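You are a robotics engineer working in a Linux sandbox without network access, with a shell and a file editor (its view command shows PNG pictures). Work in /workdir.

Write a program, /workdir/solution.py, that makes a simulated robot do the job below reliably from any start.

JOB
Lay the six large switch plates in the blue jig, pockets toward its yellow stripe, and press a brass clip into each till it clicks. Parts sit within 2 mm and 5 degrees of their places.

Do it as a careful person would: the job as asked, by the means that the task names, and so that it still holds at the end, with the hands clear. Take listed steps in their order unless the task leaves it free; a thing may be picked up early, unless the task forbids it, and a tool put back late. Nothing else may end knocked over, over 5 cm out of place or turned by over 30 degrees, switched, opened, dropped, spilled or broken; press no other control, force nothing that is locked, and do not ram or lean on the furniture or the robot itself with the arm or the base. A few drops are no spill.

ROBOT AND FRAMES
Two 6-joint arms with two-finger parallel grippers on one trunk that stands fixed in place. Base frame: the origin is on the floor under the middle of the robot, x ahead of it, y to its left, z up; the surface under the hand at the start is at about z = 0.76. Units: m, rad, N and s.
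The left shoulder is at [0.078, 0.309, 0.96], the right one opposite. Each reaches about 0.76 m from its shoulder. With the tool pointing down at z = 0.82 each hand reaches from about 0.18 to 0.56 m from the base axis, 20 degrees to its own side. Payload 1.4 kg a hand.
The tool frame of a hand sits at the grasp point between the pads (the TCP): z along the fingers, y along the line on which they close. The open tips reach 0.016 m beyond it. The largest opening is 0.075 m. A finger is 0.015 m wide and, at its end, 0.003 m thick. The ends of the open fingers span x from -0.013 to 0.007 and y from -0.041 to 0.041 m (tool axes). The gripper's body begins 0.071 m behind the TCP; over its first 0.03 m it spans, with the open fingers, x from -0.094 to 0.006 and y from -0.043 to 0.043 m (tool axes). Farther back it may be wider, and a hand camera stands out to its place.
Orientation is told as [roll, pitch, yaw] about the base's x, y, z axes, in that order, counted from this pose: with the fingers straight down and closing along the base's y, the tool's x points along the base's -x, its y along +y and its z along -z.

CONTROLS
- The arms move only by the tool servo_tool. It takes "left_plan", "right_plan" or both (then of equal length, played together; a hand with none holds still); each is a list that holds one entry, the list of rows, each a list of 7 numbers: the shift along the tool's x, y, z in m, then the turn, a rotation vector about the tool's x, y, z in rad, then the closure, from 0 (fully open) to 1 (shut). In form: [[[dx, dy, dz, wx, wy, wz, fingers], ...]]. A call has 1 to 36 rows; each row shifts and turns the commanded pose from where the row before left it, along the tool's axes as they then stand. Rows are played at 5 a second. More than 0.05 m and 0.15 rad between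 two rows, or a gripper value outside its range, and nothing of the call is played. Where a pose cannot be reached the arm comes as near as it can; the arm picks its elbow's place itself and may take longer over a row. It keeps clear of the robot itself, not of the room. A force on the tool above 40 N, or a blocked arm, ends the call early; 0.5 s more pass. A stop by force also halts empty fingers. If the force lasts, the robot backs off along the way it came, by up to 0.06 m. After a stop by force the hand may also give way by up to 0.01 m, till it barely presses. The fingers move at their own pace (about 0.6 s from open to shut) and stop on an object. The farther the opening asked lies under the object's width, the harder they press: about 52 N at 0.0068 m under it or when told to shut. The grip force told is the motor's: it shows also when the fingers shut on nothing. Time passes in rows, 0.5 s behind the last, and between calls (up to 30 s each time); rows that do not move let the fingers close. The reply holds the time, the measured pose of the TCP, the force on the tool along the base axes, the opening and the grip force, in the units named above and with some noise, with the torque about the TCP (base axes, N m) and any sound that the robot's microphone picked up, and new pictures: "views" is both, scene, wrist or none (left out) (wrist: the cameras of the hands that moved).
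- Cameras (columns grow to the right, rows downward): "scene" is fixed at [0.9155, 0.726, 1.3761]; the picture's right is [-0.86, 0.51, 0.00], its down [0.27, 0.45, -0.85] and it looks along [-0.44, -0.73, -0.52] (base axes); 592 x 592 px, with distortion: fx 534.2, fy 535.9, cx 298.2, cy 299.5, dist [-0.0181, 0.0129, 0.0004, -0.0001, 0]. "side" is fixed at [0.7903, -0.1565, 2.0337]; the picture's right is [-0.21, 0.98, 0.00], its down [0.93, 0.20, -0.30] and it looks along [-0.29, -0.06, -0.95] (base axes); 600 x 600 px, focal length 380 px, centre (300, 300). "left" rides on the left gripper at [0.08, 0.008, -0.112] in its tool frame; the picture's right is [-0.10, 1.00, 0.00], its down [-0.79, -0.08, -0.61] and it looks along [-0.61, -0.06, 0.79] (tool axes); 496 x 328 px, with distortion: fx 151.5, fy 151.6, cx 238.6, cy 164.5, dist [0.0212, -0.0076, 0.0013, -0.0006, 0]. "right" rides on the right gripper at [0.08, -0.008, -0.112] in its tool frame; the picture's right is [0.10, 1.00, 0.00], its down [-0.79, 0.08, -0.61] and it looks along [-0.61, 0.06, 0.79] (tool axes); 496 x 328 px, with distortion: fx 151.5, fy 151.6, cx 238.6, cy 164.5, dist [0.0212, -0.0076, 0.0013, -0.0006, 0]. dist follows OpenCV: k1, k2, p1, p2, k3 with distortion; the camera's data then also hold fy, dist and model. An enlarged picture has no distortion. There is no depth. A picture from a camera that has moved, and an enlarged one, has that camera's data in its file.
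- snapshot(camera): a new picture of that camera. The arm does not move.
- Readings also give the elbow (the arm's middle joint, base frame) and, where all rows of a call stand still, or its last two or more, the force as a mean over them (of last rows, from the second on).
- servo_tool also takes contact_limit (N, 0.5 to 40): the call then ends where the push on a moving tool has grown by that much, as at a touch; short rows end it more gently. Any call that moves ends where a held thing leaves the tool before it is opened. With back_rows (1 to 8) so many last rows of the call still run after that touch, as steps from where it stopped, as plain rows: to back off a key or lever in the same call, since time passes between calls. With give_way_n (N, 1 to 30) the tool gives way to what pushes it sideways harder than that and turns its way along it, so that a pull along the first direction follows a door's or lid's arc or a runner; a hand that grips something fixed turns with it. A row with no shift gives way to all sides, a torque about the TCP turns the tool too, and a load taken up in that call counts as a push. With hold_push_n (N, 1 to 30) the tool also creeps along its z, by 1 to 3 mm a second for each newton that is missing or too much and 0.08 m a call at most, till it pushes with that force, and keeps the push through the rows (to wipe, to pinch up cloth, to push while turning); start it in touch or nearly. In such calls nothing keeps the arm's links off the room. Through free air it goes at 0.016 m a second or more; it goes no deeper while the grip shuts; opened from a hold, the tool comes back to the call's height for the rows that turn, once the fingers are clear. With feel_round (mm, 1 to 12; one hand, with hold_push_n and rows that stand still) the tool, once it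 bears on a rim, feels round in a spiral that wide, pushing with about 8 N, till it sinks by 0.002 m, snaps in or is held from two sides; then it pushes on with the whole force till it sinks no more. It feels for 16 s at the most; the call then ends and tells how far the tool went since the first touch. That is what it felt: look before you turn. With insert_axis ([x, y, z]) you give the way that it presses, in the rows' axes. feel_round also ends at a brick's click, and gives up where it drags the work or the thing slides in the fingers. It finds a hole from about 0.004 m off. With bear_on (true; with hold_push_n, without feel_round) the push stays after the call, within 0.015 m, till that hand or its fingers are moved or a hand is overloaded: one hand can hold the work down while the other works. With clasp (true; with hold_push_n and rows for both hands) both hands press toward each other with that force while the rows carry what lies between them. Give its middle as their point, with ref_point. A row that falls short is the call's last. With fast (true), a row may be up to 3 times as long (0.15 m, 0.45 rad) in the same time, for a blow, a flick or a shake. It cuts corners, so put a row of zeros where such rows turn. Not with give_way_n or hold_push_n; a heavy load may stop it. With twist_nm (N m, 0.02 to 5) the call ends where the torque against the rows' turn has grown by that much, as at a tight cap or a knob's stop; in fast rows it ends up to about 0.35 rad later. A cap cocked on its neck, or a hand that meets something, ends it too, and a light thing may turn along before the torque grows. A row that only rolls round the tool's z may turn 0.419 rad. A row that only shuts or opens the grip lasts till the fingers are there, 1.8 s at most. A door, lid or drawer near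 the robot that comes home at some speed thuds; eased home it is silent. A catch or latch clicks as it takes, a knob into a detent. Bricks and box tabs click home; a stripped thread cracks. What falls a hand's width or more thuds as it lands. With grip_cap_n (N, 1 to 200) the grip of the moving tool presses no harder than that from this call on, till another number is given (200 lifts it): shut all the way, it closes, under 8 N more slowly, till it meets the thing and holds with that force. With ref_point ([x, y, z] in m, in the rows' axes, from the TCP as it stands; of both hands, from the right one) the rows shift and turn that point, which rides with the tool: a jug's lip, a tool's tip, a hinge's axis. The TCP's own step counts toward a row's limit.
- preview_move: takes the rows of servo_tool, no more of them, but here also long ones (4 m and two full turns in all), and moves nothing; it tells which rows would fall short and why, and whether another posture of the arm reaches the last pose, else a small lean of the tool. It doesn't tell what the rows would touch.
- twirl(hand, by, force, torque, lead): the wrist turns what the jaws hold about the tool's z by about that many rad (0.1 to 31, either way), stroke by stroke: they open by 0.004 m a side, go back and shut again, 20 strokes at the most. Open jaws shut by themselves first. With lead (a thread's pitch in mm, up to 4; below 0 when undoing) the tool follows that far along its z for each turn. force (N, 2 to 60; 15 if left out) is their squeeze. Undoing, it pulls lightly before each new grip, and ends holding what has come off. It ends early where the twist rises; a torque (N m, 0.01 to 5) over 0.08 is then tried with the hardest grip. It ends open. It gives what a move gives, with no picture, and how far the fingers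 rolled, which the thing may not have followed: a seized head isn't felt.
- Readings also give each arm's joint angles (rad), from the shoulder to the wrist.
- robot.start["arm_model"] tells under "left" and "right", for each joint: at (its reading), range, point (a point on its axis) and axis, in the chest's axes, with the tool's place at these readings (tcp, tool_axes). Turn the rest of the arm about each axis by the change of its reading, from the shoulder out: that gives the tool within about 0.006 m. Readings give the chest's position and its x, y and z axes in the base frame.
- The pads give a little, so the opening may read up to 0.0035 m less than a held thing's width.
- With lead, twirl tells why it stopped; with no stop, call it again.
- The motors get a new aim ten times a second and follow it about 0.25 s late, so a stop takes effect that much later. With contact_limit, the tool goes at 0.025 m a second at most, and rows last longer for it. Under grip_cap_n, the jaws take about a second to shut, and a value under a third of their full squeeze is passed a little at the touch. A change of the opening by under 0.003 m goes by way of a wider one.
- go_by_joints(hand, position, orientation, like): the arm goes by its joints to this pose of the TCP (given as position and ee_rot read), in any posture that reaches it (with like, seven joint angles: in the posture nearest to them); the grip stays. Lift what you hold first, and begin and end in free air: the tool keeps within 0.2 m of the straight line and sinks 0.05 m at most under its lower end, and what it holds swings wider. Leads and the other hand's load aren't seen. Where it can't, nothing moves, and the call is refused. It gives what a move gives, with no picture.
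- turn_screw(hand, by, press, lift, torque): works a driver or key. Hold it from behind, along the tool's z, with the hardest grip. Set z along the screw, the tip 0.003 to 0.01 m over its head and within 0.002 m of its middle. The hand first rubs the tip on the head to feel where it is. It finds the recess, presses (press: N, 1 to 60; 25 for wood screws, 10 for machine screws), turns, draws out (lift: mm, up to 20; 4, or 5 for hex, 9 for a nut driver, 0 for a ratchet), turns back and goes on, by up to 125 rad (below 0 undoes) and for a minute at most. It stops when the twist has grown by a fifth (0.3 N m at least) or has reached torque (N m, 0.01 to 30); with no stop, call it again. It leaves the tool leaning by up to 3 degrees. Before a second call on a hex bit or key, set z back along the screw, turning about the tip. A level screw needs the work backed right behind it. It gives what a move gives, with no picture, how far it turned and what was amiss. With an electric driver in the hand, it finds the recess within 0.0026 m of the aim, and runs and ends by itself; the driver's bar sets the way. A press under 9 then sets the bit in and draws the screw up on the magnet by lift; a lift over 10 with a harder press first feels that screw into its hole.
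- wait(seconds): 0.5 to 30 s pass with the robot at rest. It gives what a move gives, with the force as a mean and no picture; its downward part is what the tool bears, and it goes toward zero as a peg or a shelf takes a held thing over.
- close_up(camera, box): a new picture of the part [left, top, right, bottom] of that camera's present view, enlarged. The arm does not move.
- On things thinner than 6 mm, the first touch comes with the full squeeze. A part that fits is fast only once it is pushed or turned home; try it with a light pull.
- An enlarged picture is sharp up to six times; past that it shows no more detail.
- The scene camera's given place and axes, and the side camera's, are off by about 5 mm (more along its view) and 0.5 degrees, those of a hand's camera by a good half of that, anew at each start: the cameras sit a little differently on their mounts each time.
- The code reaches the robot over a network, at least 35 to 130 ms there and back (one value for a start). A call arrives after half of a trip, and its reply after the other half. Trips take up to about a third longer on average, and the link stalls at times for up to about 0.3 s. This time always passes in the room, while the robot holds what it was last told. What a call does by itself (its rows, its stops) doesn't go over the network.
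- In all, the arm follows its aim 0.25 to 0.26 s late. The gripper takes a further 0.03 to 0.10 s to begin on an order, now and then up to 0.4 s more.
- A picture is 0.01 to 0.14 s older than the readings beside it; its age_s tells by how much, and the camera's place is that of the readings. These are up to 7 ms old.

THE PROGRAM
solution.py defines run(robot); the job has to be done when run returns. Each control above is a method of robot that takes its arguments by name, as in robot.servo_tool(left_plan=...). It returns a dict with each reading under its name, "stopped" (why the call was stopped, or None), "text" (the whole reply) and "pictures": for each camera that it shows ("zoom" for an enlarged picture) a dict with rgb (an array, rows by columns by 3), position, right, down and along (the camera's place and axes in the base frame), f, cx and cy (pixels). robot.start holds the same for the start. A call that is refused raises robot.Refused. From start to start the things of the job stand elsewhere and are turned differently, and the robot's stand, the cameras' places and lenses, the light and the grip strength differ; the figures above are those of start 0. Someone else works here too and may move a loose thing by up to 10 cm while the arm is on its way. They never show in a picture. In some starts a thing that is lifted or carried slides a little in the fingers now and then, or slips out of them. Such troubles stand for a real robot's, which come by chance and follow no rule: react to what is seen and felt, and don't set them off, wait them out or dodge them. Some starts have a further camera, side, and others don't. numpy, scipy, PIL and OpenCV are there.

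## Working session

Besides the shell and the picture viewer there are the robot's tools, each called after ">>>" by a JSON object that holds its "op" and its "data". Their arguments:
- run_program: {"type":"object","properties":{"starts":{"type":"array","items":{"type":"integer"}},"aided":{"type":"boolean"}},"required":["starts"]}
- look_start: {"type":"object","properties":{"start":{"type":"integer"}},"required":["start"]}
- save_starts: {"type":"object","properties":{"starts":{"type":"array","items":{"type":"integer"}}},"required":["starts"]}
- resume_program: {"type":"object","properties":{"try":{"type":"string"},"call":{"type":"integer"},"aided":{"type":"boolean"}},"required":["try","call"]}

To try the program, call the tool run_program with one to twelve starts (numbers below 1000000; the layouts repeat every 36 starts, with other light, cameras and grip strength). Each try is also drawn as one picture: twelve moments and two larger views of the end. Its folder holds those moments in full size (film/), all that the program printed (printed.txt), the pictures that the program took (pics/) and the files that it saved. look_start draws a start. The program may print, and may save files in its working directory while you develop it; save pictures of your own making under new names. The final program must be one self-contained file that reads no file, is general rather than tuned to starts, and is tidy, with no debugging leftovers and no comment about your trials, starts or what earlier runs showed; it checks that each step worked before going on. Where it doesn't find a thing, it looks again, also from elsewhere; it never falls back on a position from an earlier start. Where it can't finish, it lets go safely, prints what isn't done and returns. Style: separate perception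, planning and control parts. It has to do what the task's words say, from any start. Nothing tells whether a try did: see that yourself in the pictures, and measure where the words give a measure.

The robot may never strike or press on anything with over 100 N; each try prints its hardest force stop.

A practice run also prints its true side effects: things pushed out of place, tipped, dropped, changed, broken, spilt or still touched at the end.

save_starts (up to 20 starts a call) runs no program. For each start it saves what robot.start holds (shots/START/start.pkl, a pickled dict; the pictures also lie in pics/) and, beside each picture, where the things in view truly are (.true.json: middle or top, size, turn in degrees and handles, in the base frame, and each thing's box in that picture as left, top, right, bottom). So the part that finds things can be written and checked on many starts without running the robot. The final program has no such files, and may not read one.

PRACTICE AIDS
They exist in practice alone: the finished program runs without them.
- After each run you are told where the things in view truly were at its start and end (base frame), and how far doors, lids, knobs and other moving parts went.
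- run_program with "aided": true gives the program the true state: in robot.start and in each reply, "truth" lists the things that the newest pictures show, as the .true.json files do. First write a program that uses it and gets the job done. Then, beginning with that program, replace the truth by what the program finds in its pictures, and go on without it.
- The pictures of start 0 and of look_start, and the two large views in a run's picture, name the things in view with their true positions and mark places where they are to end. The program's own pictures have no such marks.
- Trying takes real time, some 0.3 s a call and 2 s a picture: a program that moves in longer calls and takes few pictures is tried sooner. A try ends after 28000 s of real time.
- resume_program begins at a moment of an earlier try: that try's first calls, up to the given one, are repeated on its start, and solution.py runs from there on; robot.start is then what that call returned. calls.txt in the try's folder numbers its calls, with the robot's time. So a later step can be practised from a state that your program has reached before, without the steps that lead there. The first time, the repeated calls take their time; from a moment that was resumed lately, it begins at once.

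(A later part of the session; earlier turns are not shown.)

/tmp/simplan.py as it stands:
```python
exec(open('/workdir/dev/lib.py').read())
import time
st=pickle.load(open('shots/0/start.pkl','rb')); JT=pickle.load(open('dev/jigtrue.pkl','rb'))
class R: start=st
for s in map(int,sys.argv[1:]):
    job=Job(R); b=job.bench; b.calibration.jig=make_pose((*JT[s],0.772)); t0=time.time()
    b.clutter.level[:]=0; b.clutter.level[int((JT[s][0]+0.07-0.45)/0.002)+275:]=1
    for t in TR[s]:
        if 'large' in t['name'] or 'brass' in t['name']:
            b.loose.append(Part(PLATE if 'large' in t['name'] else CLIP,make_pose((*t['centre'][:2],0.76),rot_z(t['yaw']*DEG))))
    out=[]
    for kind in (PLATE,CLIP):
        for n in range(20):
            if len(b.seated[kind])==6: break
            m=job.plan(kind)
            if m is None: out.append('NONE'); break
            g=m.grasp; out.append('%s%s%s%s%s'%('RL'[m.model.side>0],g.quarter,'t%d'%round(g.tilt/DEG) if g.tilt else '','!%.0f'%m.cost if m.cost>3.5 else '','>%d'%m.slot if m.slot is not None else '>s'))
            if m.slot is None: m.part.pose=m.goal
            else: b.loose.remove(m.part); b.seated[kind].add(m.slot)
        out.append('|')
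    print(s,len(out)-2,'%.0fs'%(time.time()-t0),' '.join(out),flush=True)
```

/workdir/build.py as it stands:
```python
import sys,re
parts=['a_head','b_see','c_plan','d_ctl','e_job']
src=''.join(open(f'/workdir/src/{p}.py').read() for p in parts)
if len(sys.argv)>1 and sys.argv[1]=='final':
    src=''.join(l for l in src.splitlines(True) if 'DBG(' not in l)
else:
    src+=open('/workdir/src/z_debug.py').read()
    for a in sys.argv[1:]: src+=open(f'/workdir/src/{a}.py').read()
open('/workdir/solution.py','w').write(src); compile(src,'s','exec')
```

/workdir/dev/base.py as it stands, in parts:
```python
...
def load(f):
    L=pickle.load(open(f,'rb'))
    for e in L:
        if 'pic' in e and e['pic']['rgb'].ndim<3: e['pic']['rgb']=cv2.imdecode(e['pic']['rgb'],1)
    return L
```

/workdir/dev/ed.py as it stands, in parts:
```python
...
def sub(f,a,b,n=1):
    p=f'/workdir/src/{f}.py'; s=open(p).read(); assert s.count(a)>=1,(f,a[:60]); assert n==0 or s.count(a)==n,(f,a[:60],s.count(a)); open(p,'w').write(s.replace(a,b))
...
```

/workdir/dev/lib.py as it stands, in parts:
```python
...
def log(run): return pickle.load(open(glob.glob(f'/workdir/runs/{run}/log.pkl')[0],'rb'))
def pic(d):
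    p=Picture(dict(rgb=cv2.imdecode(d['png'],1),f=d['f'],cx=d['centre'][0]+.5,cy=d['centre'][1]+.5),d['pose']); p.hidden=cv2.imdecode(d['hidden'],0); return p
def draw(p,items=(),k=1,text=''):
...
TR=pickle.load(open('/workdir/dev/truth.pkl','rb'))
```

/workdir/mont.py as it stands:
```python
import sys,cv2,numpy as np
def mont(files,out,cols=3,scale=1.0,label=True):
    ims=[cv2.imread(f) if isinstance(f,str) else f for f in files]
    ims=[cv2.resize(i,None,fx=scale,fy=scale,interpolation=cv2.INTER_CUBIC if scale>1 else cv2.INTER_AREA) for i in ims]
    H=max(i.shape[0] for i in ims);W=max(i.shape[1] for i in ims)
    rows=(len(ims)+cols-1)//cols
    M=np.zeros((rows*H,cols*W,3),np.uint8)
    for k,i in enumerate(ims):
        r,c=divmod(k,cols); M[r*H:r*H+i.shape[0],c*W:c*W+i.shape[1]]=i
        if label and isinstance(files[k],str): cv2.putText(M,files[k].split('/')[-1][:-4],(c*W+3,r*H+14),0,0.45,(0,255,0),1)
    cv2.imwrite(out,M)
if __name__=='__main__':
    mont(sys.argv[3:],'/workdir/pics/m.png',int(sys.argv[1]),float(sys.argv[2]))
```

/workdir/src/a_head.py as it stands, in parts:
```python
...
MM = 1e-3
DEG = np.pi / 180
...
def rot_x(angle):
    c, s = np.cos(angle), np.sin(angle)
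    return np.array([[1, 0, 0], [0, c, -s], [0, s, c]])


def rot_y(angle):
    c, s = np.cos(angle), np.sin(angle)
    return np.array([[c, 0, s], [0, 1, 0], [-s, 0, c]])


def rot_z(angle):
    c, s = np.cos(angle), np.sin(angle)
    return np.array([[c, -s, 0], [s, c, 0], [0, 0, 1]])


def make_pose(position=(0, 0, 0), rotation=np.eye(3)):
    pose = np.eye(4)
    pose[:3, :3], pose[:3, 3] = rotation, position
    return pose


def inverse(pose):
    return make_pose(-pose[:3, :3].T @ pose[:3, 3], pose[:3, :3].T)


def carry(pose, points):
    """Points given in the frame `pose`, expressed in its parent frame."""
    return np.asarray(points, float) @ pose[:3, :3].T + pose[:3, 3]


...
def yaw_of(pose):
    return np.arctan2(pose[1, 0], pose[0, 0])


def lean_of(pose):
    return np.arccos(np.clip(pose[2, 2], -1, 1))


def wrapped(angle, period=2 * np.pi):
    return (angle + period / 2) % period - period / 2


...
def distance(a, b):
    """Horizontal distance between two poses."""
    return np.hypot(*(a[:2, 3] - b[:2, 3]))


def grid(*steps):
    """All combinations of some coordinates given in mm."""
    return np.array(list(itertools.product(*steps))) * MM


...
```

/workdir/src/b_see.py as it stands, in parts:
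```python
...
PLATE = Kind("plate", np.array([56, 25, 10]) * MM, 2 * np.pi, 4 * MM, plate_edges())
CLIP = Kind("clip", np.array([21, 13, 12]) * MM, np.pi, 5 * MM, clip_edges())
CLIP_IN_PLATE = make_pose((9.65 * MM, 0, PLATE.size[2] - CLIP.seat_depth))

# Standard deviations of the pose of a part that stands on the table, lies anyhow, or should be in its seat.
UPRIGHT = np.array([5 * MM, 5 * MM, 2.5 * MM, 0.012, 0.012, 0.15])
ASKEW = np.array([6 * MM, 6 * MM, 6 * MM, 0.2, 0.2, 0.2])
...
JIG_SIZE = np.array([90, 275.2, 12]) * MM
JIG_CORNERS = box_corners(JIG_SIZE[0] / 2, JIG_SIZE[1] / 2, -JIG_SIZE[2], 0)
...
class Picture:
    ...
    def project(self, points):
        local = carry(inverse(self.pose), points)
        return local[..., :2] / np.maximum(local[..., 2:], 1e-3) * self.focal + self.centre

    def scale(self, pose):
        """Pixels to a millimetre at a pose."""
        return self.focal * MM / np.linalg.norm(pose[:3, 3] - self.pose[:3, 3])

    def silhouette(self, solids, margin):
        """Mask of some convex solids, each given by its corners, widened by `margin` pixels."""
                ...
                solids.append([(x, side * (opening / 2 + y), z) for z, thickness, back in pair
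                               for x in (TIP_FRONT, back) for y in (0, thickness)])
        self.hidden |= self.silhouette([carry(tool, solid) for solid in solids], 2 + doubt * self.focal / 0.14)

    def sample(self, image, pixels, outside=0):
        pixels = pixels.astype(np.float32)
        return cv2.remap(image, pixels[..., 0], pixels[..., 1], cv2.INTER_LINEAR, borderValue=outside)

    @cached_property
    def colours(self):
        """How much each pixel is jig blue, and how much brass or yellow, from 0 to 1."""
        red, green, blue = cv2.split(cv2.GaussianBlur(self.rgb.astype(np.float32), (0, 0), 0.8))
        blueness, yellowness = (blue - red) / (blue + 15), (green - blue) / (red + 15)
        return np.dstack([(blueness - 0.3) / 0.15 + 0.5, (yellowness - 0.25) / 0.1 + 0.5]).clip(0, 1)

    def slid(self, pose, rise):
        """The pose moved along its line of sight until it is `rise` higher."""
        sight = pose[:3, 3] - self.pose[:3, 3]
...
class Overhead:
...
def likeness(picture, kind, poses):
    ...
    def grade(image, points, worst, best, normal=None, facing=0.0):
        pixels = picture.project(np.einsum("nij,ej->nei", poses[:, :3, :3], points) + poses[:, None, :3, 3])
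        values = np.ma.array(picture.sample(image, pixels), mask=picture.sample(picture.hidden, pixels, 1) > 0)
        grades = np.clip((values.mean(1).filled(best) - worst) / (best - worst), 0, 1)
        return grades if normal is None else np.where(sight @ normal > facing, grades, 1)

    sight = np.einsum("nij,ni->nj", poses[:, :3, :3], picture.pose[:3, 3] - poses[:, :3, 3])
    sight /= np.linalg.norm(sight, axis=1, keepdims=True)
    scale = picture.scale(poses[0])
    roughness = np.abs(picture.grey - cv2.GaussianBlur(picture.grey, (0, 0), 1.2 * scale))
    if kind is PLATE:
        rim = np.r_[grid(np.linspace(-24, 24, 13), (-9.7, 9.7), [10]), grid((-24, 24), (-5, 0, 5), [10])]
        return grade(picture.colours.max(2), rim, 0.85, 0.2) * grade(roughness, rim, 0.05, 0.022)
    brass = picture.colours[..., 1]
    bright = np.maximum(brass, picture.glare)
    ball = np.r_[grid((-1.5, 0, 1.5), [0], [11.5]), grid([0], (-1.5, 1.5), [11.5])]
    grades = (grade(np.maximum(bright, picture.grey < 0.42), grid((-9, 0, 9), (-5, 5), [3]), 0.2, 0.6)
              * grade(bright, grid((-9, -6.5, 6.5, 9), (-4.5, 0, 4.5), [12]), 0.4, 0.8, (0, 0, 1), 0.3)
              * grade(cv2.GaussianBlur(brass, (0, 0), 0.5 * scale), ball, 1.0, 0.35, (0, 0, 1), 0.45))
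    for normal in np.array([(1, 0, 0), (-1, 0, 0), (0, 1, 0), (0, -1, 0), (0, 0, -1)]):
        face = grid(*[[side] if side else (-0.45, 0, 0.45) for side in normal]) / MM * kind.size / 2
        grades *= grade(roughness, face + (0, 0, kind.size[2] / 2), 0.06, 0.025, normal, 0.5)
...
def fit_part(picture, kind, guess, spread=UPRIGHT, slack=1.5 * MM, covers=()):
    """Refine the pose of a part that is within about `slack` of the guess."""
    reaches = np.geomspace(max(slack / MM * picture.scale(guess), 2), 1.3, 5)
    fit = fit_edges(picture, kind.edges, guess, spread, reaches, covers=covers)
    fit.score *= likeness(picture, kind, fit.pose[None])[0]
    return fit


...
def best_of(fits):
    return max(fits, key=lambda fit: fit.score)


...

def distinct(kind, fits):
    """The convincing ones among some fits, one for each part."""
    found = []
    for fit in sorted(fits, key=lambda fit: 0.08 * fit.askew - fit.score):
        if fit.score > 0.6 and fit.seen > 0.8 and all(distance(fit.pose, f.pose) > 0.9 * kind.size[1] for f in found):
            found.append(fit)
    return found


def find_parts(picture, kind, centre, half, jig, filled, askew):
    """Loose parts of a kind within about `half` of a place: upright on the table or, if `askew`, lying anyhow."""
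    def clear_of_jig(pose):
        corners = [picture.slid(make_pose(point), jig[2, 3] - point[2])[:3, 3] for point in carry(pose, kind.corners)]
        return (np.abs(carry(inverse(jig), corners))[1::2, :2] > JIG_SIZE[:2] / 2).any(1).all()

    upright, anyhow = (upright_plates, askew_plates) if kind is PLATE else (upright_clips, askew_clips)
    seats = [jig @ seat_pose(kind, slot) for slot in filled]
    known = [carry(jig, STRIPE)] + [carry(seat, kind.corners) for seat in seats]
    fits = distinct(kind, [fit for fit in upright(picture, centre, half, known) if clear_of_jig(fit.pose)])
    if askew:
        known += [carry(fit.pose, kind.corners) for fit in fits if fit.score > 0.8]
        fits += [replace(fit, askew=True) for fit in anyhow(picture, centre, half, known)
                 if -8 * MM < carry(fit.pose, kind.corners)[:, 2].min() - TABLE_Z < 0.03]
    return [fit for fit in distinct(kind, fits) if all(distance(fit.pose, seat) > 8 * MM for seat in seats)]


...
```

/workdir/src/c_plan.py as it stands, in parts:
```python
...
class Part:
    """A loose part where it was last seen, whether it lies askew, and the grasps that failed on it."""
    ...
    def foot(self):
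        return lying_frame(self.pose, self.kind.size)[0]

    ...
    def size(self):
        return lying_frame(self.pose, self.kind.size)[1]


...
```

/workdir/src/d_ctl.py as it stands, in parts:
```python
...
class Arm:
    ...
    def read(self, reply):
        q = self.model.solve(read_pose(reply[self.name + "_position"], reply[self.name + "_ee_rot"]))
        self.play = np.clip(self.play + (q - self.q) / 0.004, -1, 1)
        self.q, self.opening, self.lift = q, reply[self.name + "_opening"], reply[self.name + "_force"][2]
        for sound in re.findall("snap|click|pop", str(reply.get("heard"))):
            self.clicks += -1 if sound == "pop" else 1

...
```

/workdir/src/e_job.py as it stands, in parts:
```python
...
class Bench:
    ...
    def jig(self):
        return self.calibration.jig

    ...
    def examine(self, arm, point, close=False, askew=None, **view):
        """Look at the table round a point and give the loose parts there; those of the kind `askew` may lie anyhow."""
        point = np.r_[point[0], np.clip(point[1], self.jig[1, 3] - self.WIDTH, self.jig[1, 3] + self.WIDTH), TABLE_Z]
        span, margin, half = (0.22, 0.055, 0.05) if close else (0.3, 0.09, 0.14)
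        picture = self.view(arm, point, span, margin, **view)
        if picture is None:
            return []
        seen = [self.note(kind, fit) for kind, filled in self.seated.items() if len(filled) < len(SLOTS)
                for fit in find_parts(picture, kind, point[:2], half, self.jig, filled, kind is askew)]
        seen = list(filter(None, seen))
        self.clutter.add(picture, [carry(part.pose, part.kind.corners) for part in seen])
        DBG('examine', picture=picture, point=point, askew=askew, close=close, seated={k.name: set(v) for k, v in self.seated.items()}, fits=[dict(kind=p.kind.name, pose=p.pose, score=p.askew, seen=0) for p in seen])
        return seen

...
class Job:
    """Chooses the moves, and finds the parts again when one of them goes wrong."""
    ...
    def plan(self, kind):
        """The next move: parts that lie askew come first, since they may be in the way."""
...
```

```bash
cd /workdir && cat dev/lib.py dev/ed.py && sed -i 's/m.part.pose=m.goal$/m.part.pose=m.goal@inverse(m.grasp.hold)/' /tmp/simplan.py && cp /tmp/simplan.py dev/simplan.py && sed -i 's/find_parts(p,kind,e\[.point.\],0.05 if moved else 0.14,J)/find_parts(p,kind,e["point"][:2],0.05 if moved else 0.14,J,(),False)/' dev/det4.py && (timeout 280 python3 dev/simplan.py 0 2 3 14 30 35 9 19 &  timeout 280 python3 dev/simplan.py 1 4 5 6 7 8 10 11; wait)
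```

```text
import sys,pickle,glob; sys.path.insert(0,'/workdir')
from mont import mont
for p in ['a_head','b_see','c_plan','d_ctl','e_job']: exec(open(f'/workdir/src/{p}.py').read())
np.set_printoptions(precision=3,suppress=True,linewidth=200)
def DBG(*a,**k): pass
def log(run): return pickle.load(open(glob.glob(f'/workdir/runs/{run}/log.pkl')[0],'rb'))
def pic(d):
    p=Picture(dict(rgb=cv2.imdecode(d['png'],1),f=d['f'],cx=d['centre'][0]+.5,cy=d['centre'][1]+.5),d['pose']); p.hidden=cv2.imdecode(d['hidden'],0); return p
def draw(p,items=(),k=1,text=''):
    im=cv2.resize(p.rgb[...,::-1],None,fx=k,fy=k,interpolation=cv2.INTER_CUBIC)
    cs,_=cv2.findContours(cv2.resize(p.hidden,None,fx=k,fy=k),cv2.RETR_LIST,cv2.CHAIN_APPROX_NONE); cv2.drawContours(im,cs,-1,(0,160,0),1)
    for edges,pose in items:
        mid=(edges[:,:3]+edges[:,3:6])/2; s=carry(inverse(pose),p.pose[:3,3])-mid; sh=(s*edges[:,6:9]).sum(1)>edges[:,9]*np.linalg.norm(s,axis=1)
        for a,b in p.project(carry(pose,edges[sh,:6].reshape(-1,2,3))):
            cv2.line(im,tuple((((a*.7+b*.3+.5)*k-.5)*16).astype(int)),tuple((((a*.3+b*.7+.5)*k-.5)*16).astype(int)),(0,0,255),1,cv2.LINE_AA,4)
    cv2.putText(im,text,(4,14),0,0.45,(0,0,0),3);cv2.putText(im,text,(4,14),0,0.45,(0,255,255),1)
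    return im
TR=pickle.load(open('/workdir/dev/truth.pkl','rb'))
import re
def sub(f,a,b,n=1):
    p=f'/workdir/src/{f}.py'; s=open(p).read(); assert s.count(a)>=1,(f,a[:60]); assert n==0 or s.count(a)==n,(f,a[:60],s.count(a)); open(p,'w').write(s.replace(a,b))
def fn(f,name,new,cls=False):
    p=f'/workdir/src/{f}.py'; s=open(p).read()
    m=re.search(r'^( *)(def|class) '+name+r'\b.*\n(?:\1 .*\n|\n(?=\n*\1 ))*',s,re.M); assert m,name
    e=m.end()
    if not new: e+=len(re.match(r'\n*',s[e:]).group())
    open(p,'w').write(s[:m.start()]+(new.strip('\n')+'\n' if new else '')+s[e:])
0 14 13s R0>3 R0>1 R0>0 R0t21>5 R0>2 R0t21!6>4 | L0>5 L0t9>3 L2t18>2 R1t21>1 L2t36!5>s L2>4 L2t33!5>s R0>0 |
1 16 14s R0>0 R0t9>1 R1t21!4>3 R2t18>s L3>4 L1t30!5>s L0>5 R2t30!4>s R1t18>2 | L0>4 L0>5 L2>3 L2>2 L0t6>0 L3t30!4>s L0>1 |
4 14 13s R0>0 R0t9>1 R0t18>2 R1t21!4>3 R2t21>s L3>4 R1t33!5>s L1>5 | L0>5 L0>3 L0>2 L2t6>4 L2t21>1 L1t21!5>0 |
2 15 15s R0>0 R0>1 R0t6>2 R1t18>5 R1t18>4 R1t33!6>s R0>3 | R0t12>1 L0t15>5 L2t21>4 R3t18>3 L1t39!7>s R1>2 L0t48!12>s R0>0 |
5 14 14s R0>0 R0>1 R1t6>2 R1t15>3 R1t21>4 R2t27>s L0>5 | L0>5 L0>3 L0>4 L0>2 L3t6>1 L2t33!4>s R0>0 |
3 14 13s R0>0 R0t6>3 R0t15>4 R0t21!4>5 R2t21>s R1>1 R1t48!10>s R0>2 | R0>0 L0>5 L2>4 L0t6>3 L0t9>2 L3t21!4>1 |
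6 12 13s R0>0 R0t6>1 R1>2 R1t6>3 R0t21>5 R0t21!4>4 | L0>5 L0>4 L0t6>3 R3t12>0 L0t18>2 L0t21!4>1 |
14 13 13s R0>0 R0>4 R1>3 R3t12>1 R1t18>5 R1t33!5>s R0>2 | R0>0 L2>5 L0t12>4 R3t6>1 L2t21>3 L1t21!5>2 |
30 13 12s R0>2 R0>1 R0t9>4 R3>0 R1t21>5 R0t48!10>s R0>3 | R2>0 L2t6>5 L0t12>3 L2t15>4 R0t18>1 L0t21!4>2 |
7 14 15s R0>1 R1>0 R1t6>3 R1t21!6>4 R1t21!7>5 R1t30!5>s R0>2 | L2t6>5 L2t15>4 L2t21!4>2 L3t21!5>3 R3t21!5>1 L0>s R0>0 |
35 13 12s R0>3 R0>0 R1>2 R1>1 R0t12>5 R2t48!10>s R1>4 | L0>5 L0t3>4 R2t6>1 L2t9>3 R0t18>0 L1t21>2 |
8 15 13s R0>1 R0>0 R0t15>4 R0t12>3 R1t21>5 R2t18>s R1>2 | L2>5 L0>4 L2t12>2 L3t21!5>1 R3t33!5>s R0>0 L2t39!7>s L2>3 |
9 14 13s R0>0 R0t9>1 R0t18>2 R1t21!4>3 R0>s L0>4 R2t42!7>s L3>5 | L2>3 L0>5 L2>4 L0>1 L0t12>2 L2t21!7>0 |
10 13 13s R0>1 R0>2 R1>4 R0t12>5 R3t21>0 R1t21!5>3 | R0>0 L3>5 L0t15>4 L1t21!4>3 L0>s R0>1 L3t21!8>2 |
19 12 12s R0>0 R0>1 R0t6>3 R0t15>4 R1>2 R1t21>5 | L0>5 L0>4 L0>3 L0t9>2 L1t21!4>0 L2t21!5>1 |
11 13 11s R1>0 R0t9>1 L1t21>5 R0t21!4>2 R1t21!7>3 R3t27!4>s L3>4 | L0>5 L0>4 L0>3 L2t6>1 L2t9>0 L3t21>2 |
```

```bash
cd /workdir && ls runs | tail -12; timeout 280 python3 dev/det4.py plate $(ls runs | grep ^018)
```

```text
017_start25
017_start30
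017_start7
017_start8
018_start39
018_start42
018_start45
018_start48
018_start51
018_start54
018_start57
018_start60
tp 138 [0.757 0.76  0.798 0.944] fp 29 [0.85, 0.72, 0.7, 0.67, 0.67, 0.67, 0.67, 0.67, 0.66, 0.65, 0.64, 0.64] miss 1 time 1.2852477544829959
```

View /workdir/pics/m.png

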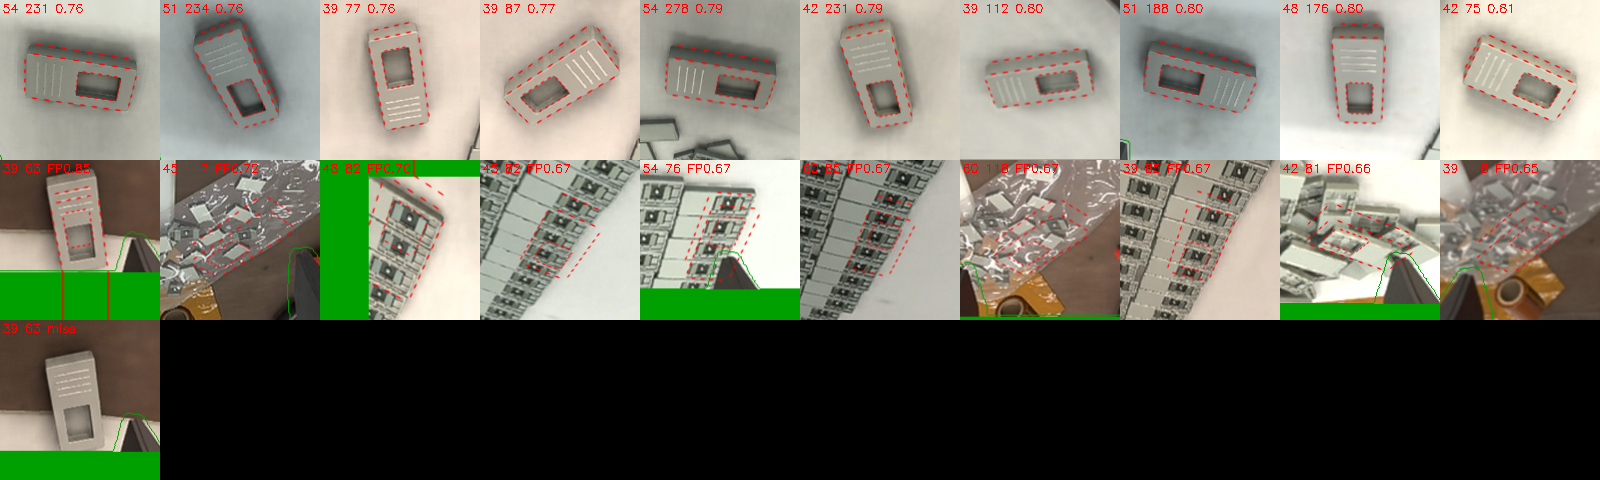

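```bash
cd /workdir && cat > dev/det5.py <<'EOF'
exec(open('/workdir/dev/lib.py').read())
import time,multiprocessing as mp
cv2.setNumThreads(1)
JT=pickle.load(open('dev/jigtrue.pkl','rb'))
def one(run):
    kind,nm=PLATE,'large'; L=log(run); s=int(run.split('start')[1])%36; J=[e for e in L if e['tag']=='cal'][0]['jig']
    W=J@inverse(make_pose((*JT[s],0.772))); tr=[W@make_pose((*t['centre'][:2],0.76),rot_z(t['yaw']*DEG)) for t in TR[s] if nm in t['name']]
    R=[]; last=[]; moved=False
    for n,e in enumerate(L):
        if e['tag']=='move': moved=True
        if e['tag']!='examine': continue
        if moved and (e['picture']['pose'][2,3]>1.0 or any(np.linalg.norm(e['point']-q)<0.003 for q in last) or min(distance(k,make_pose(e['point'])) for k in tr)>0.012): continue
        last.append(e['point']); p=pic(e['picture'])
        F=[f for f in find_parts(p,kind,e['point'][:2],0.05 if moved else 0.14,J,(),False) if (abs(carry(inverse(J),f.pose[:3,3])[:2])>JIG_SIZE[:2]/2).any()]
        for f in F:
            i=min(range(6),key=lambda i:distance(tr[i],f.pose)); ok=distance(tr[i],f.pose)<0.013 and abs(wrapped(yaw_of(f.pose)-yaw_of(tr[i]),kind.period))<0.15
            if ok or not moved: R.append((run,n,ok,f.score,f.seen,f.pose,carry(inverse(J),f.pose[:3,3])))
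    return R
with mp.Pool(2) as P: R=sum(P.map(one,sys.argv[1:]),[])
pickle.dump(R,open('/tmp/plates.pkl','wb'))
EOF
timeout 560 python3 dev/det5.py $(ls runs | grep -E '^01[78]')
cat > /tmp/f.py <<'EOF'
exec(open('/workdir/dev/lib.py').read())
R=pickle.load(open('/tmp/plates.pkl','rb')); Ls={}; out=[]
for run,n,ok,sc,seen,pose,rel in R:
    if run not in Ls: Ls={run:log(run)}
    p=pic(Ls[run][n]['picture']); scale=p.scale(pose)
    rough=np.abs(p.grey-cv2.GaussianBlur(p.grey,(0,0),1.2*scale))
    def v(pts):
        px=p.project(carry(pose,pts))[None]; return p.sample(rough,px)[0][p.sample(p.hidden,px,1)[0]==0]
    rim=np.r_[grid(np.linspace(-24,24,13),(-9.7,9.7),[10]),grid((-24,24),(-5,0,5),[10])]
    ring=np.r_[grid(np.linspace(-34,34,35),(-24,-21,21,24),[5]),grid((-39,-36,36,39),np.linspace(-18,18,19),[5])]
    pocket=grid(np.linspace(2,17,10),np.linspace(-4,4,5),[10])
    out.append((ok,sc,seen,v(rim).mean(),v(ring).mean(),np.median(v(ring)),v(pocket).mean(),rel[0],rel[1]))
o=np.array(out); np.set_printoptions(precision=4)
print(len(o),o[:,0].sum()); print(np.percentile(o[o[:,0]==1][:,1:],[0,1,50,99,100],axis=0)); f=o[o[:,0]==0]; print(f[np.argsort(f[:,4])][:,1:])
EOF
python3 /tmp/f.py
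```

```text
319 261.0
[[ 0.663   0.8148  0.001   0.0009  0.0005  0.0034  0.0306 -0.4734]
 [ 0.7139  0.82    0.0012  0.0011  0.0008  0.0039  0.0323 -0.4721]
 [ 0.9394  1.      0.0026  0.0022  0.0015  0.0088  0.1201 -0.2513]
 [ 1.      1.      0.0094  0.0078  0.0024  0.0305  0.2884 -0.0319]
 [ 1.      1.      0.011   0.0087  0.0026  0.0318  0.295  -0.0235]]
[[ 0.9201  0.88    0.004   0.0046  0.0024  0.0119  0.1616 -0.1165]
 [ 0.6021  1.      0.0084  0.0051  0.0028  0.0233  0.2695 -0.7363]
 [ 0.6299  1.      0.0234  0.0071  0.0011  0.0387  0.2604 -0.1799]
 [ 0.6466  1.      0.012   0.0071  0.0013  0.0282  0.3711 -0.1928]
 [ 0.9474  0.8261  0.0033  0.0075  0.0015  0.0048  0.062  -0.2614]
 [ 0.6958  0.8261  0.0207  0.0075  0.0008  0.0433  0.2495 -0.1806]
 [ 0.6739  1.      0.0143  0.0095  0.0016  0.0377  0.3311 -0.1902]
 [ 0.8522  0.8478  0.0072  0.0095  0.0022  0.0085  0.0481 -0.24  ]
 [ 0.7056  1.      0.021   0.0098  0.0016  0.0382  0.339  -0.1894]
 [ 0.6482  1.      0.0099  0.0104  0.005   0.0216  0.3639  0.3278]
 [ 0.6206  0.8704  0.0172  0.0104  0.0033  0.0022  0.11    0.0995]
 [ 0.6018  1.      0.0194  0.0105  0.0013  0.0475  0.3374 -0.1888]
 [ 0.6481  1.      0.0161  0.0106  0.0057  0.035   0.3594  0.5946]
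 [ 0.639   0.8889  0.0135  0.0109  0.0012  0.0438  0.238  -0.2544]
 [ 0.7281  0.8913  0.0109  0.0112  0.0029  0.0408  0.3984 -0.1958]
 [ 0.6075  1.      0.0172  0.0114  0.0016  0.0464  0.3394 -0.186 ]
 [ 0.6536  1.      0.0171  0.0117  0.0026  0.0364  0.3834 -0.1887]
 [ 0.603   1.      0.0208  0.0117  0.0034  0.0434  0.3663 -0.1952]
 [ 0.6084  1.      0.0164  0.0121  0.0061  0.0214  0.3367  0.3391]
 [ 0.6433  1.      0.0219  0.0123  0.0019  0.0425  0.3707 -0.1946]
 [ 0.6013  1.      0.0239  0.0126  0.0066  0.0289  0.3841  0.0902]
 [ 0.706   0.9565  0.0186  0.0127  0.0061  0.0334  0.2629 -0.1775]
 [ 0.6164  0.913   0.0226  0.0132  0.0042  0.0369  0.3996 -0.1997]
 [ 0.6095  1.      0.0177  0.0133  0.0037  0.0266  0.3453  0.3431]
 [ 0.6684  1.      0.0203  0.0135  0.0015  0.05    0.3553 -0.1923]
 [ 0.728   1.      0.0176  0.0138  0.0039  0.0399  0.353  -0.1883]
 [ 0.6218  1.      0.0247  0.0143  0.0094  0.0351  0.3768  0.0953]
 [ 0.6179  1.      0.0209  0.0144  0.0055  0.0429  0.373  -0.2286]
 [ 0.6723  0.9074  0.0198  0.0146  0.0046  0.0482  0.2638 -0.1837]
 [ 0.647   1.      0.0185  0.0146  0.0115  0.0185  0.3925  0.2945]
 [ 0.693   1.      0.0168  0.0147  0.0033  0.0415  0.2854 -0.1798]
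 [ 0.6261  1.      0.0185  0.0151  0.0017  0.0424  0.3015 -0.1821]
 [ 0.6426  1.      0.0194  0.0154  0.0049  0.0428  0.2694 -0.0432]
 [ 0.6178  1.      0.016   0.0156  0.0027  0.05    0.3309 -0.1912]
 [ 0.6169  1.      0.023   0.0161  0.0038  0.046   0.377  -0.1939]
 [ 0.609   1.      0.0201  0.0161  0.0108  0.0233  0.2846 -0.0077]
 [ 0.6652  1.      0.0156  0.0163  0.0064  0.0386  0.3728 -0.1934]
 [ 0.6504  1.      0.0167  0.0167  0.0104  0.0152  0.3471  0.3343]
 [ 0.6149  1.      0.0195  0.0168  0.0052  0.0033  0.314  -0.0527]
 [ 0.7001  1.      0.0193  0.0168  0.0055  0.0499  0.3123 -0.185 ]
 [ 0.6214  0.8478  0.0235  0.0172  0.0061  0.0368  0.2543 -0.2538]
 [ 0.6324  1.      0.0189  0.0178  0.0159  0.0205  0.3835  0.2987]
 [ 0.6458  0.9444  0.0223  0.0179  0.0047  0.0505  0.3403 -0.1929]
 [ 0.6107  1.      0.0185  0.0191  0.0153  0.0162  0.4173  0.2803]
 [ 0.7175  1.      0.018   0.0199  0.0146  0.0246  0.3795  0.313 ]
 [ 0.6101  1.      0.0137  0.0199  0.0167  0.0083  0.3556  0.3288]
 [ 0.6667  1.      0.0207  0.0204  0.0098  0.0404  0.3402 -0.1952]
 [ 0.6541  1.      0.0184  0.0206  0.0127  0.0201  0.3516  0.3312]
 [ 0.6437  1.      0.014   0.0215  0.0125  0.0347  0.3361 -0.1919]
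 [ 0.6671  1.      0.0211  0.0215  0.0125  0.029   0.3822  0.3084]
 [ 0.624   1.      0.022   0.022   0.0059  0.0524  0.2623 -0.1842]
 [ 0.6063  1.      0.0263  0.0233  0.0168  0.0257  0.2811  0.1044]
 [ 0.66    0.9259  0.0218  0.027   0.0206  0.0276  0.2816  0.1066]
 [ 0.607   0.8519  0.0207  0.0271  0.0258  0.0288  0.2813  0.1056]
 [ 0.6025  1.      0.0263  0.0284  0.0231  0.04    0.3278  0.0898]
 [ 0.6275  1.      0.0223  0.0332  0.0305  0.0346  0.302   0.1025]
 [ 0.6143  0.8889  0.0176  0.0366  0.0266  0.0476  0.3438 -0.2321]
 [ 0.6106  0.8519  0.0245  0.0413  0.0319  0.0109  0.2817 -0.2466]]
```

```bash
cd /workdir && cat >> /tmp/f.py <<'EOF'
print('----')
t=o[o[:,0]==1]
for worst,best,w in ((0.035,0.014,1),(0.03,0.014,1),(0.04,0.016,1),(0.03,0.012,0.6),(0.025,0.01,0.3)):
    g=lambda o: o[:,1]*np.clip((o[:,3]+w*o[:,4]-worst)/(best-worst),0,1)
    print(worst,best,w,np.sort(g(t))[:6],np.sort(g(f))[::-1][:10])
print(np.sort(t[:,3]+t[:,4])[-10:])
EOF
python3 /tmp/f.py | sed -n '/----/,$p'
```

```text
----
0.035 0.014 1 [0.6459 0.6932 0.6933 0.7277 0.7567 0.7599] [0.9474 0.9201 0.7411 0.6021 0.4903 0.4559 0.4495 0.3624 0.322  0.2562]
0.03 0.014 1 [0.6406 0.6932 0.6933 0.7277 0.7567 0.7599] [0.9474 0.9201 0.7063 0.6021 0.4415 0.3958 0.3625 0.265  0.223  0.1337]
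0.04 0.016 1 [0.663  0.6932 0.6933 0.7277 0.7567 0.7599] [0.9474 0.9201 0.826  0.6021 0.5638 0.545  0.534  0.4575 0.4149 0.3592]
0.03 0.012 0.6 [0.6268 0.6789 0.6933 0.7277 0.7567 0.7599] [0.9474 0.9201 0.8079 0.6021 0.5028 0.5013 0.4945 0.3771 0.353  0.2711]
0.025 0.01 0.3 [0.5829 0.6369 0.6933 0.6986 0.7277 0.7567] [0.9474 0.9201 0.8475 0.6021 0.5232 0.52   0.4696 0.3553 0.35   0.2463]
[0.0104 0.0105 0.0106 0.0106 0.0106 0.0108 0.0108 0.0139 0.0144 0.0145]
```

```bash
cd /workdir && cat > /tmp/g.py <<'EOF'
exec(open('/workdir/dev/lib.py').read())
R=pickle.load(open('/tmp/plates.pkl','rb')); ims=[]
for run,n,ok,sc,seen,pose,rel in R:
    if (not ok and sc>0.8) or (ok and sc<0.72):
        p=pic(log(run)[n]['picture']); turned=pose@make_pose((2*CLIP_IN_PLATE[0,3],0,0),rot_z(np.pi)); f=fit_part(p,PLATE,turned)
        for ps,t in ((pose,f'{run} {ok} {sc:.2f} {seen:.2f}'),(f.pose,f'turned {f.score:.2f} {f.seen:.2f}')):
            c=p.project(carry(ps,[(0.00965,0,.006)]))[0]; k=260/(p.scale(pose)*110)
            im=cv2.getRectSubPix(draw(p,[(PLATE.edges,ps)],k),(260,260),tuple(map(float,c*k))); cv2.putText(im,t,(2,12),0,.45,(0,0,255)); ims.append(im)
mont(ims,'pics/m.png',6,1)
EOF
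python3 /tmp/g.py
```

```text
(no output)
```

View /workdir/pics/m.png

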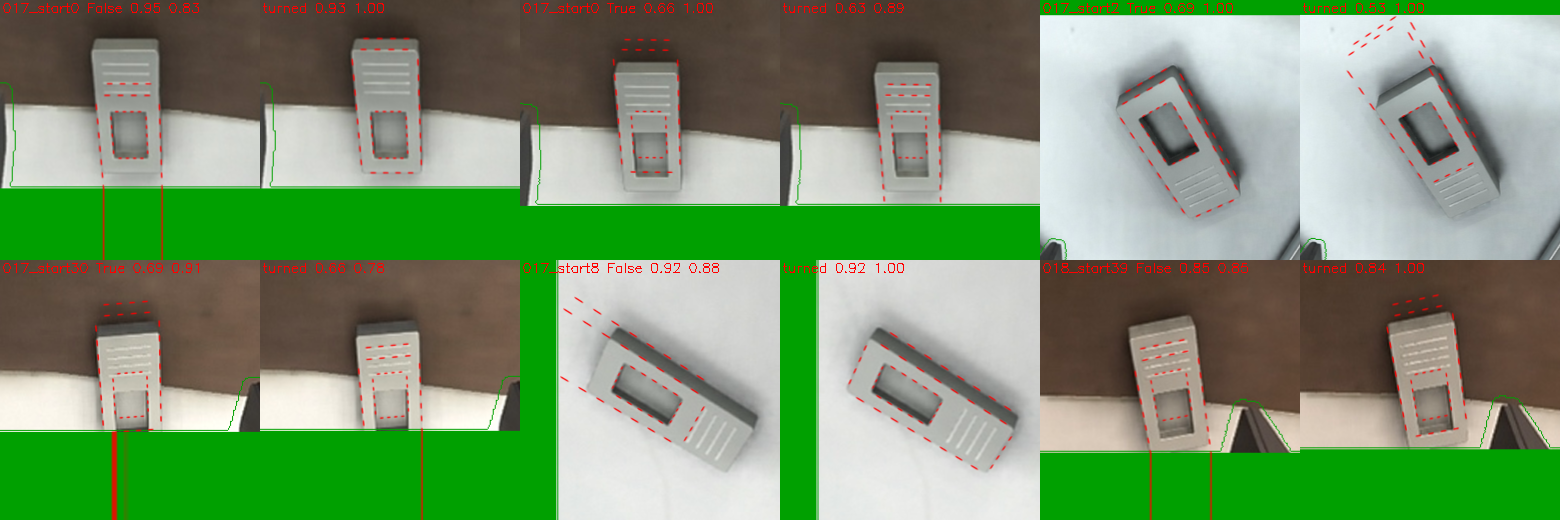

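```bash
cd /workdir && cat > /tmp/e.py <<'EOF'
exec(open('/workdir/dev/ed.py').read())
sub('b_see','''    @cached_property
    def glare(self):''','''    def roughness(self, pose):
        """How much fine detail there is at each pixel, for a thing as far away as a pose."""
        return np.abs(self.grey - cv2.GaussianBlur(self.grey, (0, 0), 1.2 * self.scale(pose)))

    @cached_property
    def glare(self):''')
sub('b_see','''    scale = picture.scale(poses[0])
    roughness = np.abs(picture.grey - cv2.GaussianBlur(picture.grey, (0, 0), 1.2 * scale))
    if kind is PLATE:
        rim = np.r_[grid(np.linspace(-24, 24, 13), (-9.7, 9.7), [10]), grid((-24, 24), (-5, 0, 5), [10])]
        return grade(picture.colours.max(2), rim, 0.85, 0.2) * grade(roughness, rim, 0.05, 0.022)
''','''    scale, roughness = picture.scale(poses[0]), picture.roughness(poses[0])
    if kind is PLATE:
        return grade(picture.colours.max(2), PLATE_RIM, 0.85, 0.2) * grade(roughness, PLATE_RIM, 0.05, 0.022)
''')
sub('b_see','''CLIP_IN_PLATE = make_pose((9.65 * MM, 0, PLATE.size[2] - CLIP.seat_depth))
''','''CLIP_IN_PLATE = make_pose((9.65 * MM, 0, PLATE.size[2] - CLIP.seat_depth))
PLATE_RIM = np.r_[grid(range(-24, 25, 4), (-9.7, 9.7), [10]), grid((-24, 24), (-5, 0, 5), [10])]
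PLATE_SURROUND = np.r_[grid(range(-34, 35, 2), (-24, -21, 21, 24), [5]), grid((-39, -36, 36, 39), range(-18, 19, 2), [5])]
''')
sub('b_see','''    return max(fits, key=lambda fit: fit.score)
''','''    return max(fits, key=lambda fit: fit.score + 0.3 * fit.seen)
''')
sub('b_see','''def distinct(kind, fits):''','''def apart(picture, pose, jig):
    """How plain a plate's rim and the table round it look, from 0 to 1; on a heap of other things they do not."""
    roughness, level = picture.roughness(pose), 0.0
    for points, known in ((PLATE_RIM, []), (PLATE_SURROUND, [carry(jig, JIG_CORNERS)])):
        pixels = picture.project(carry(pose, points))[None]
        shown = picture.sample(picture.hidden | picture.silhouette(known, 12), pixels, 1) == 0
        level += picture.sample(roughness, pixels)[shown].sum() / max(shown.sum(), 10)
    return np.clip((0.035 - level) / 0.021, 0, 1)


def distinct(kind, fits):''')
sub('b_see','''    upright, anyhow = (upright_plates''','''    def weighed(fits):
        return [replace(fit, score=fit.score * apart(picture, fit.pose, jig)) if kind is PLATE else fit for fit in fits]

    upright, anyhow = (upright_plates''')
sub('b_see','''[fit for fit in upright(picture, centre, half, known) if clear_of_jig(fit.pose)]''','''[fit for fit in weighed(upright(picture, centre, half, known)) if clear_of_jig(fit.pose)]''')
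sub('b_see','''for fit in anyhow(picture, centre, half, known)
''','''for fit in weighed(anyhow(picture, centre, half, known))
''')
sub('e_job','''                for fit in find_parts(picture, kind, point[:2], half, self.jig, filled, kind is askew)]''','''                for fit in find_parts(picture, kind, point[:2], half, self.jig, filled, kind is askew)
                if abs(fit.pose[1, 3] - self.jig[1, 3]) < self.WIDTH + 0.05]''')
EOF
python3 /tmp/e.py && python3 build.py && timeout 280 python3 dev/det4.py plate $(ls runs | grep ^018) && timeout 280 python3 dev/det4.py clip $(ls runs | grep ^018)
```

```text
tp 141 [0.689 0.758 0.795 0.944] fp 0 [] miss 0 time 1.2523681830007134
tp 162 [0.63  0.715 0.761 0.891] fp 0 [] miss 0 time 2.0327371373588656
```

View /workdir/pics/m.png

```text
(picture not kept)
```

```bash
cd /workdir && cat > /tmp/h.py <<'EOF'
exec(open('/workdir/dev/lib.py').read())
import time
st=pickle.load(open('shots/0/start.pkl','rb')); JT=pickle.load(open('dev/jigtrue.pkl','rb'))
class R: start=st
job=Job(R); b=job.bench; b.calibration.jig=J=make_pose((*JT[0],0.772)); b.clutter.level[:]=0
b.seated[PLATE]={0,1,2}
def show(name,kind,pose):
    b.loose=[Part(kind,pose,True)]; t0=time.time(); m=job.plan(kind)
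    if m is None: print(name,'NONE'); return
    g=m.grasp; end=m.goal@inverse(m.part.foot@g.hold)@pose
    print(name,'RL'[m.model.side>0],g.quarter,round(g.tilt/DEG),g.deep,g.gap,g.ahead,'cost %.1f'%m.cost,'up after',end[2,:3].round(2),end[:3,3].round(3),'%.1fs'%(time.time()-t0))
show('plate on jig',PLATE,J@make_pose((0,0.06,0),rot_z(0.3)))
show('plate tilted',PLATE,J@make_pose((0,0.065,-0.001),rot_z(0.1)@rot_x(0.2)))
show('plate on edge',PLATE,J@make_pose((-0.05,0.03,-0.005),rot_z(0.2)@rot_y(-0.25)))
show('plate side',PLATE,make_pose((0.33,-0.2,0.7725),rot_z(0.5)@rot_x(np.pi/2)))
show('plate upside',PLATE,make_pose((0.33,-0.2,0.77),rot_z(0.5)@rot_x(np.pi)))
b.seated[PLATE]=set(range(6))
for yaw in (0,1,2,3,4,5):
    show('clip side %d'%yaw,CLIP,make_pose((0.35,0.2,0.7665),rot_z(yaw)@rot_x(np.pi/2)))
show('clip upside',CLIP,make_pose((0.35,0.2,0.772),rot_z(0.4)@rot_x(np.pi)))
show('clip end',CLIP,make_pose((0.35,0.2,0.7705),rot_z(0.4)@rot_y(np.pi/2)))
show('clip on plate',CLIP,J@make_pose((0,0.02,0.006),rot_z(0.4)))
show('clip side on plate',CLIP,J@make_pose((0,0.02,0.0125),rot_z(0.4)@rot_x(np.pi/2)))
# askew search on ordinary pictures: false finds and time
for run in ('018_start42','018_start57'):
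    L=log(run); J=[e for e in L if e['tag']=='cal'][0]['jig']; n=0
    for e in L:
        if e['tag']=='move': break
        if e['tag']=='examine':
            n+=1
            if n%2: continue
            p=pic(e['picture']); o=[]
            for kind in (PLATE,CLIP):
                t0=time.time(); F=find_parts(p,kind,e['point'][:2],0.14,J,(),True)
                o.append('%s %d askew %s %.1fs'%(kind.name,len(F),[(round(f.score,2),carry(inverse(J),f.pose[:3,3]).round(3).tolist()) for f in F if f.askew],time.time()-t0))
            print(run,e['call'],*o,flush=True)
EOF
timeout 570 python3 /tmp/h.py
```

```text
plate on jig L 0 0 True 0.008 0.0 cost 0.0 up after [0. 0. 1.] [0.28 0.01 0.76] 1.0s
plate tilted L 3 9 True 0.008 0.0 cost 1.1 up after [ 0. -0.  1.] [0.28 0.01 0.76] 0.9s
plate on edge L 0 0 True 0.008 -0.008 cost 0.8 up after [-0. -0.  1.] [ 0.28 -0.07  0.76] 0.9s
plate side R 0 0 True 0.008 0.0 cost 0.0 up after [ 0.  1. -0.] [ 0.277 -0.166  0.772] 0.7s
plate upside R 0 0 True 0.008 0.0 cost 0.0 up after [-0. -0. -1.] [ 0.28 -0.15  0.77] 1.0s
clip side 0 R 1 44 True 0.008 0.0 cost 0.0 up after [-0.    0.36  0.93] [0.302 0.109 0.764] 0.4s
clip side 1 L 3 -25 True 0.008 0.0 cost 0.0 up after [-0.    0.36  0.93] [0.321 0.211 0.764] 0.4s
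clip side 2 L 3 -25 True 0.008 0.0 cost 0.0 up after [-0.    0.36  0.93] [0.322 0.191 0.764] 0.3s
clip side 3 L 1 44 True 0.008 0.0 cost 0.0 up after [-0.    0.36  0.93] [0.358 0.25  0.764] 0.4s
clip side 4 L 0 0 True 0.008 0.0 cost 0.0 up after [-0.  1. -0.] [0.323 0.175 0.766] 0.8s
clip side 5 L 1 44 True 0.008 0.0 cost 0.0 up after [-0.    0.36  0.93] [0.378 0.211 0.764] 0.4s
clip upside R 1 44 True 0.008 0.0 cost 0.0 up after [-0.    0.93 -0.36] [0.299 0.111 0.771] 0.5s
clip end L 0 -25 True 0.008 0.0 cost 0.0 up after [-0.36 -0.    0.93] [0.319 0.189 0.765] 0.6s
clip on plate L 2 0 True 0.008 0.0 cost 0.0 up after [0. 0. 1.] [ 0.3  -0.03  0.76] 1.0s
clip side on plate R 1 44 True 0.008 0.0 cost 0.0 up after [-0.    0.36  0.93] [ 0.481 -0.072  0.764] 0.4s
018_start42 61 plate 1 askew [] 6.8s clip 0 askew [] 0.0s
018_start42 65 plate 0 askew [] 6.5s clip 1 askew [] 1.1s
018_start42 69 plate 3 askew [] 7.0s clip 0 askew [] 0.0s
018_start42 73 plate 0 askew [] 6.8s clip 0 askew [] 0.0s
018_start42 77 plate 1 askew [] 6.4s clip 0 askew [] 0.0s
018_start42 81 plate 0 askew [] 6.7s clip 0 askew [] 17.1s
018_start42 85 plate 0 askew [] 6.7s clip 0 askew [] 0.0s
018_start42 90 plate 0 askew [] 1.2s clip 0 askew [] 0.0s
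018_start42 94 plate 0 askew [] 6.8s clip 0 askew [] 0.0s
018_start42 98 plate 0 askew [] 6.6s clip 2 askew [] 22.1s
018_start42 102 plate 0 askew [] 1.2s clip 0 askew [] 0.0s
018_start42 106 plate 0 askew [] 7.1s clip 2 askew [] 2.4s
018_start42 110 plate 1 askew [] 9.2s clip 1 askew [] 2.0s
018_start42 114 plate 0 askew [] 8.6s clip 3 askew [(np.float64(0.8), [0.344, 0.246, -0.001]), (np.float64(0.79), [0.433, 0.288, 0.003]), (np.float64(0.78), [0.415, 0.095, -0.002])] 51.9s
018_start42 118 plate 0 askew [] 15.6s clip 0 askew [] 0.0s
018_start57 63 plate 1 askew [] 14.7s clip 0 askew [] 0.0s
018_start57 67 plate 0 askew [] 14.5s clip 1 askew [] 2.1s
018_start57 71 plate 2 askew [] 15.9s clip 0 askew [] 0.1s
018_start57 75 plate 0 askew [] 13.3s clip 0 askew [] 0.1s
018_start57 79 plate 2 askew [] 13.6s clip 0 askew [] 0.1s
018_start57 83 plate 0 askew [] 13.9s clip 0 askew [] 0.1s
018_start57 87 plate 1 askew [] 15.1s clip 0 askew [] 0.1s
018_start57 92 plate 0 askew [] 2.7s clip 0 askew [] 0.1s
018_start57 96 plate 0 askew [] 13.8s clip 0 askew [] 0.1s
018_start57 100 plate 0 askew [] 15.2s clip 3 askew [(np.float64(0.85), [0.039, 0.259, -0.001])] 44.5s
018_start57 104 plate 0 askew [] 3.1s clip 0 askew [] 0.0s
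018_start57 108 plate 0 askew [] 12.6s clip 3 askew [] 5.7s
018_start57 112 plate 1 askew [] 14.0s clip 1 askew [] 2.7s
018_start57 116 plate 0 askew [] 14.9s clip 3 askew [(np.float64(0.82), [0.432, 0.291, -0.002]), (np.float64(0.77), [0.412, 0.101, -0.004]), (np.float64(0.75), [0.338, 0.248, 0.0])] 47.5s
018_start57 120 plate 0 askew [] 13.1s clip 0 askew [] 0.1s
```

```bash
cd /workdir && cat > /tmp/h2.py <<'EOF'
exec(open('/workdir/dev/lib.py').read())
ims=[]
for run,calls in (('018_start42',(114,)),('018_start57',(100,116))):
    L=log(run); J=[e for e in L if e['tag']=='cal'][0]['jig']
    for e in L:
        if e['tag']=='examine' and e['call'] in calls:
            p=pic(e['picture']); F=find_parts(p,CLIP,e['point'][:2],0.14,J,(),True)
            ims.append(draw(p,[(CLIP.edges,f.pose) for f in F],1.6))
            for f in F:
                c=carry(f.pose,(0,0,.006)); a=np.linspace(0,6.28,40); ring=np.concatenate([c+np.c_[np.cos(a),np.sin(a),0*a]*r for r in (0.019,0.023)]); px=p.project(ring)[None]
                print(run,e['call'],f.askew,round(f.score,2),round(lean_of(f.pose),2),p.sample(p.colours[...,1].copy(),px).mean(),p.sample(p.roughness(f.pose),px).mean())
mont(ims,'pics/m.png',2,1)
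EOF
timeout 570 python3 /tmp/h2.py
```

```text
018_start42 114 True 0.8 0.81 0.13099189 0.018018516
018_start42 114 True 0.79 1.66 0.06747135 0.011404712
018_start42 114 True 0.78 0.51 0.44361266 0.010219015
018_start57 100 False 0.95 0.0 0.0 0.0039081154
018_start57 100 False 0.92 0.0 0.0 0.0016866004
018_start57 100 True 0.85 0.15 0.0 0.0038148693
018_start57 116 True 0.82 0.66 0.094235405 0.008611135
018_start57 116 True 0.77 0.49 0.47393712 0.014883092
018_start57 116 True 0.75 0.83 0.14554563 0.021470502
```

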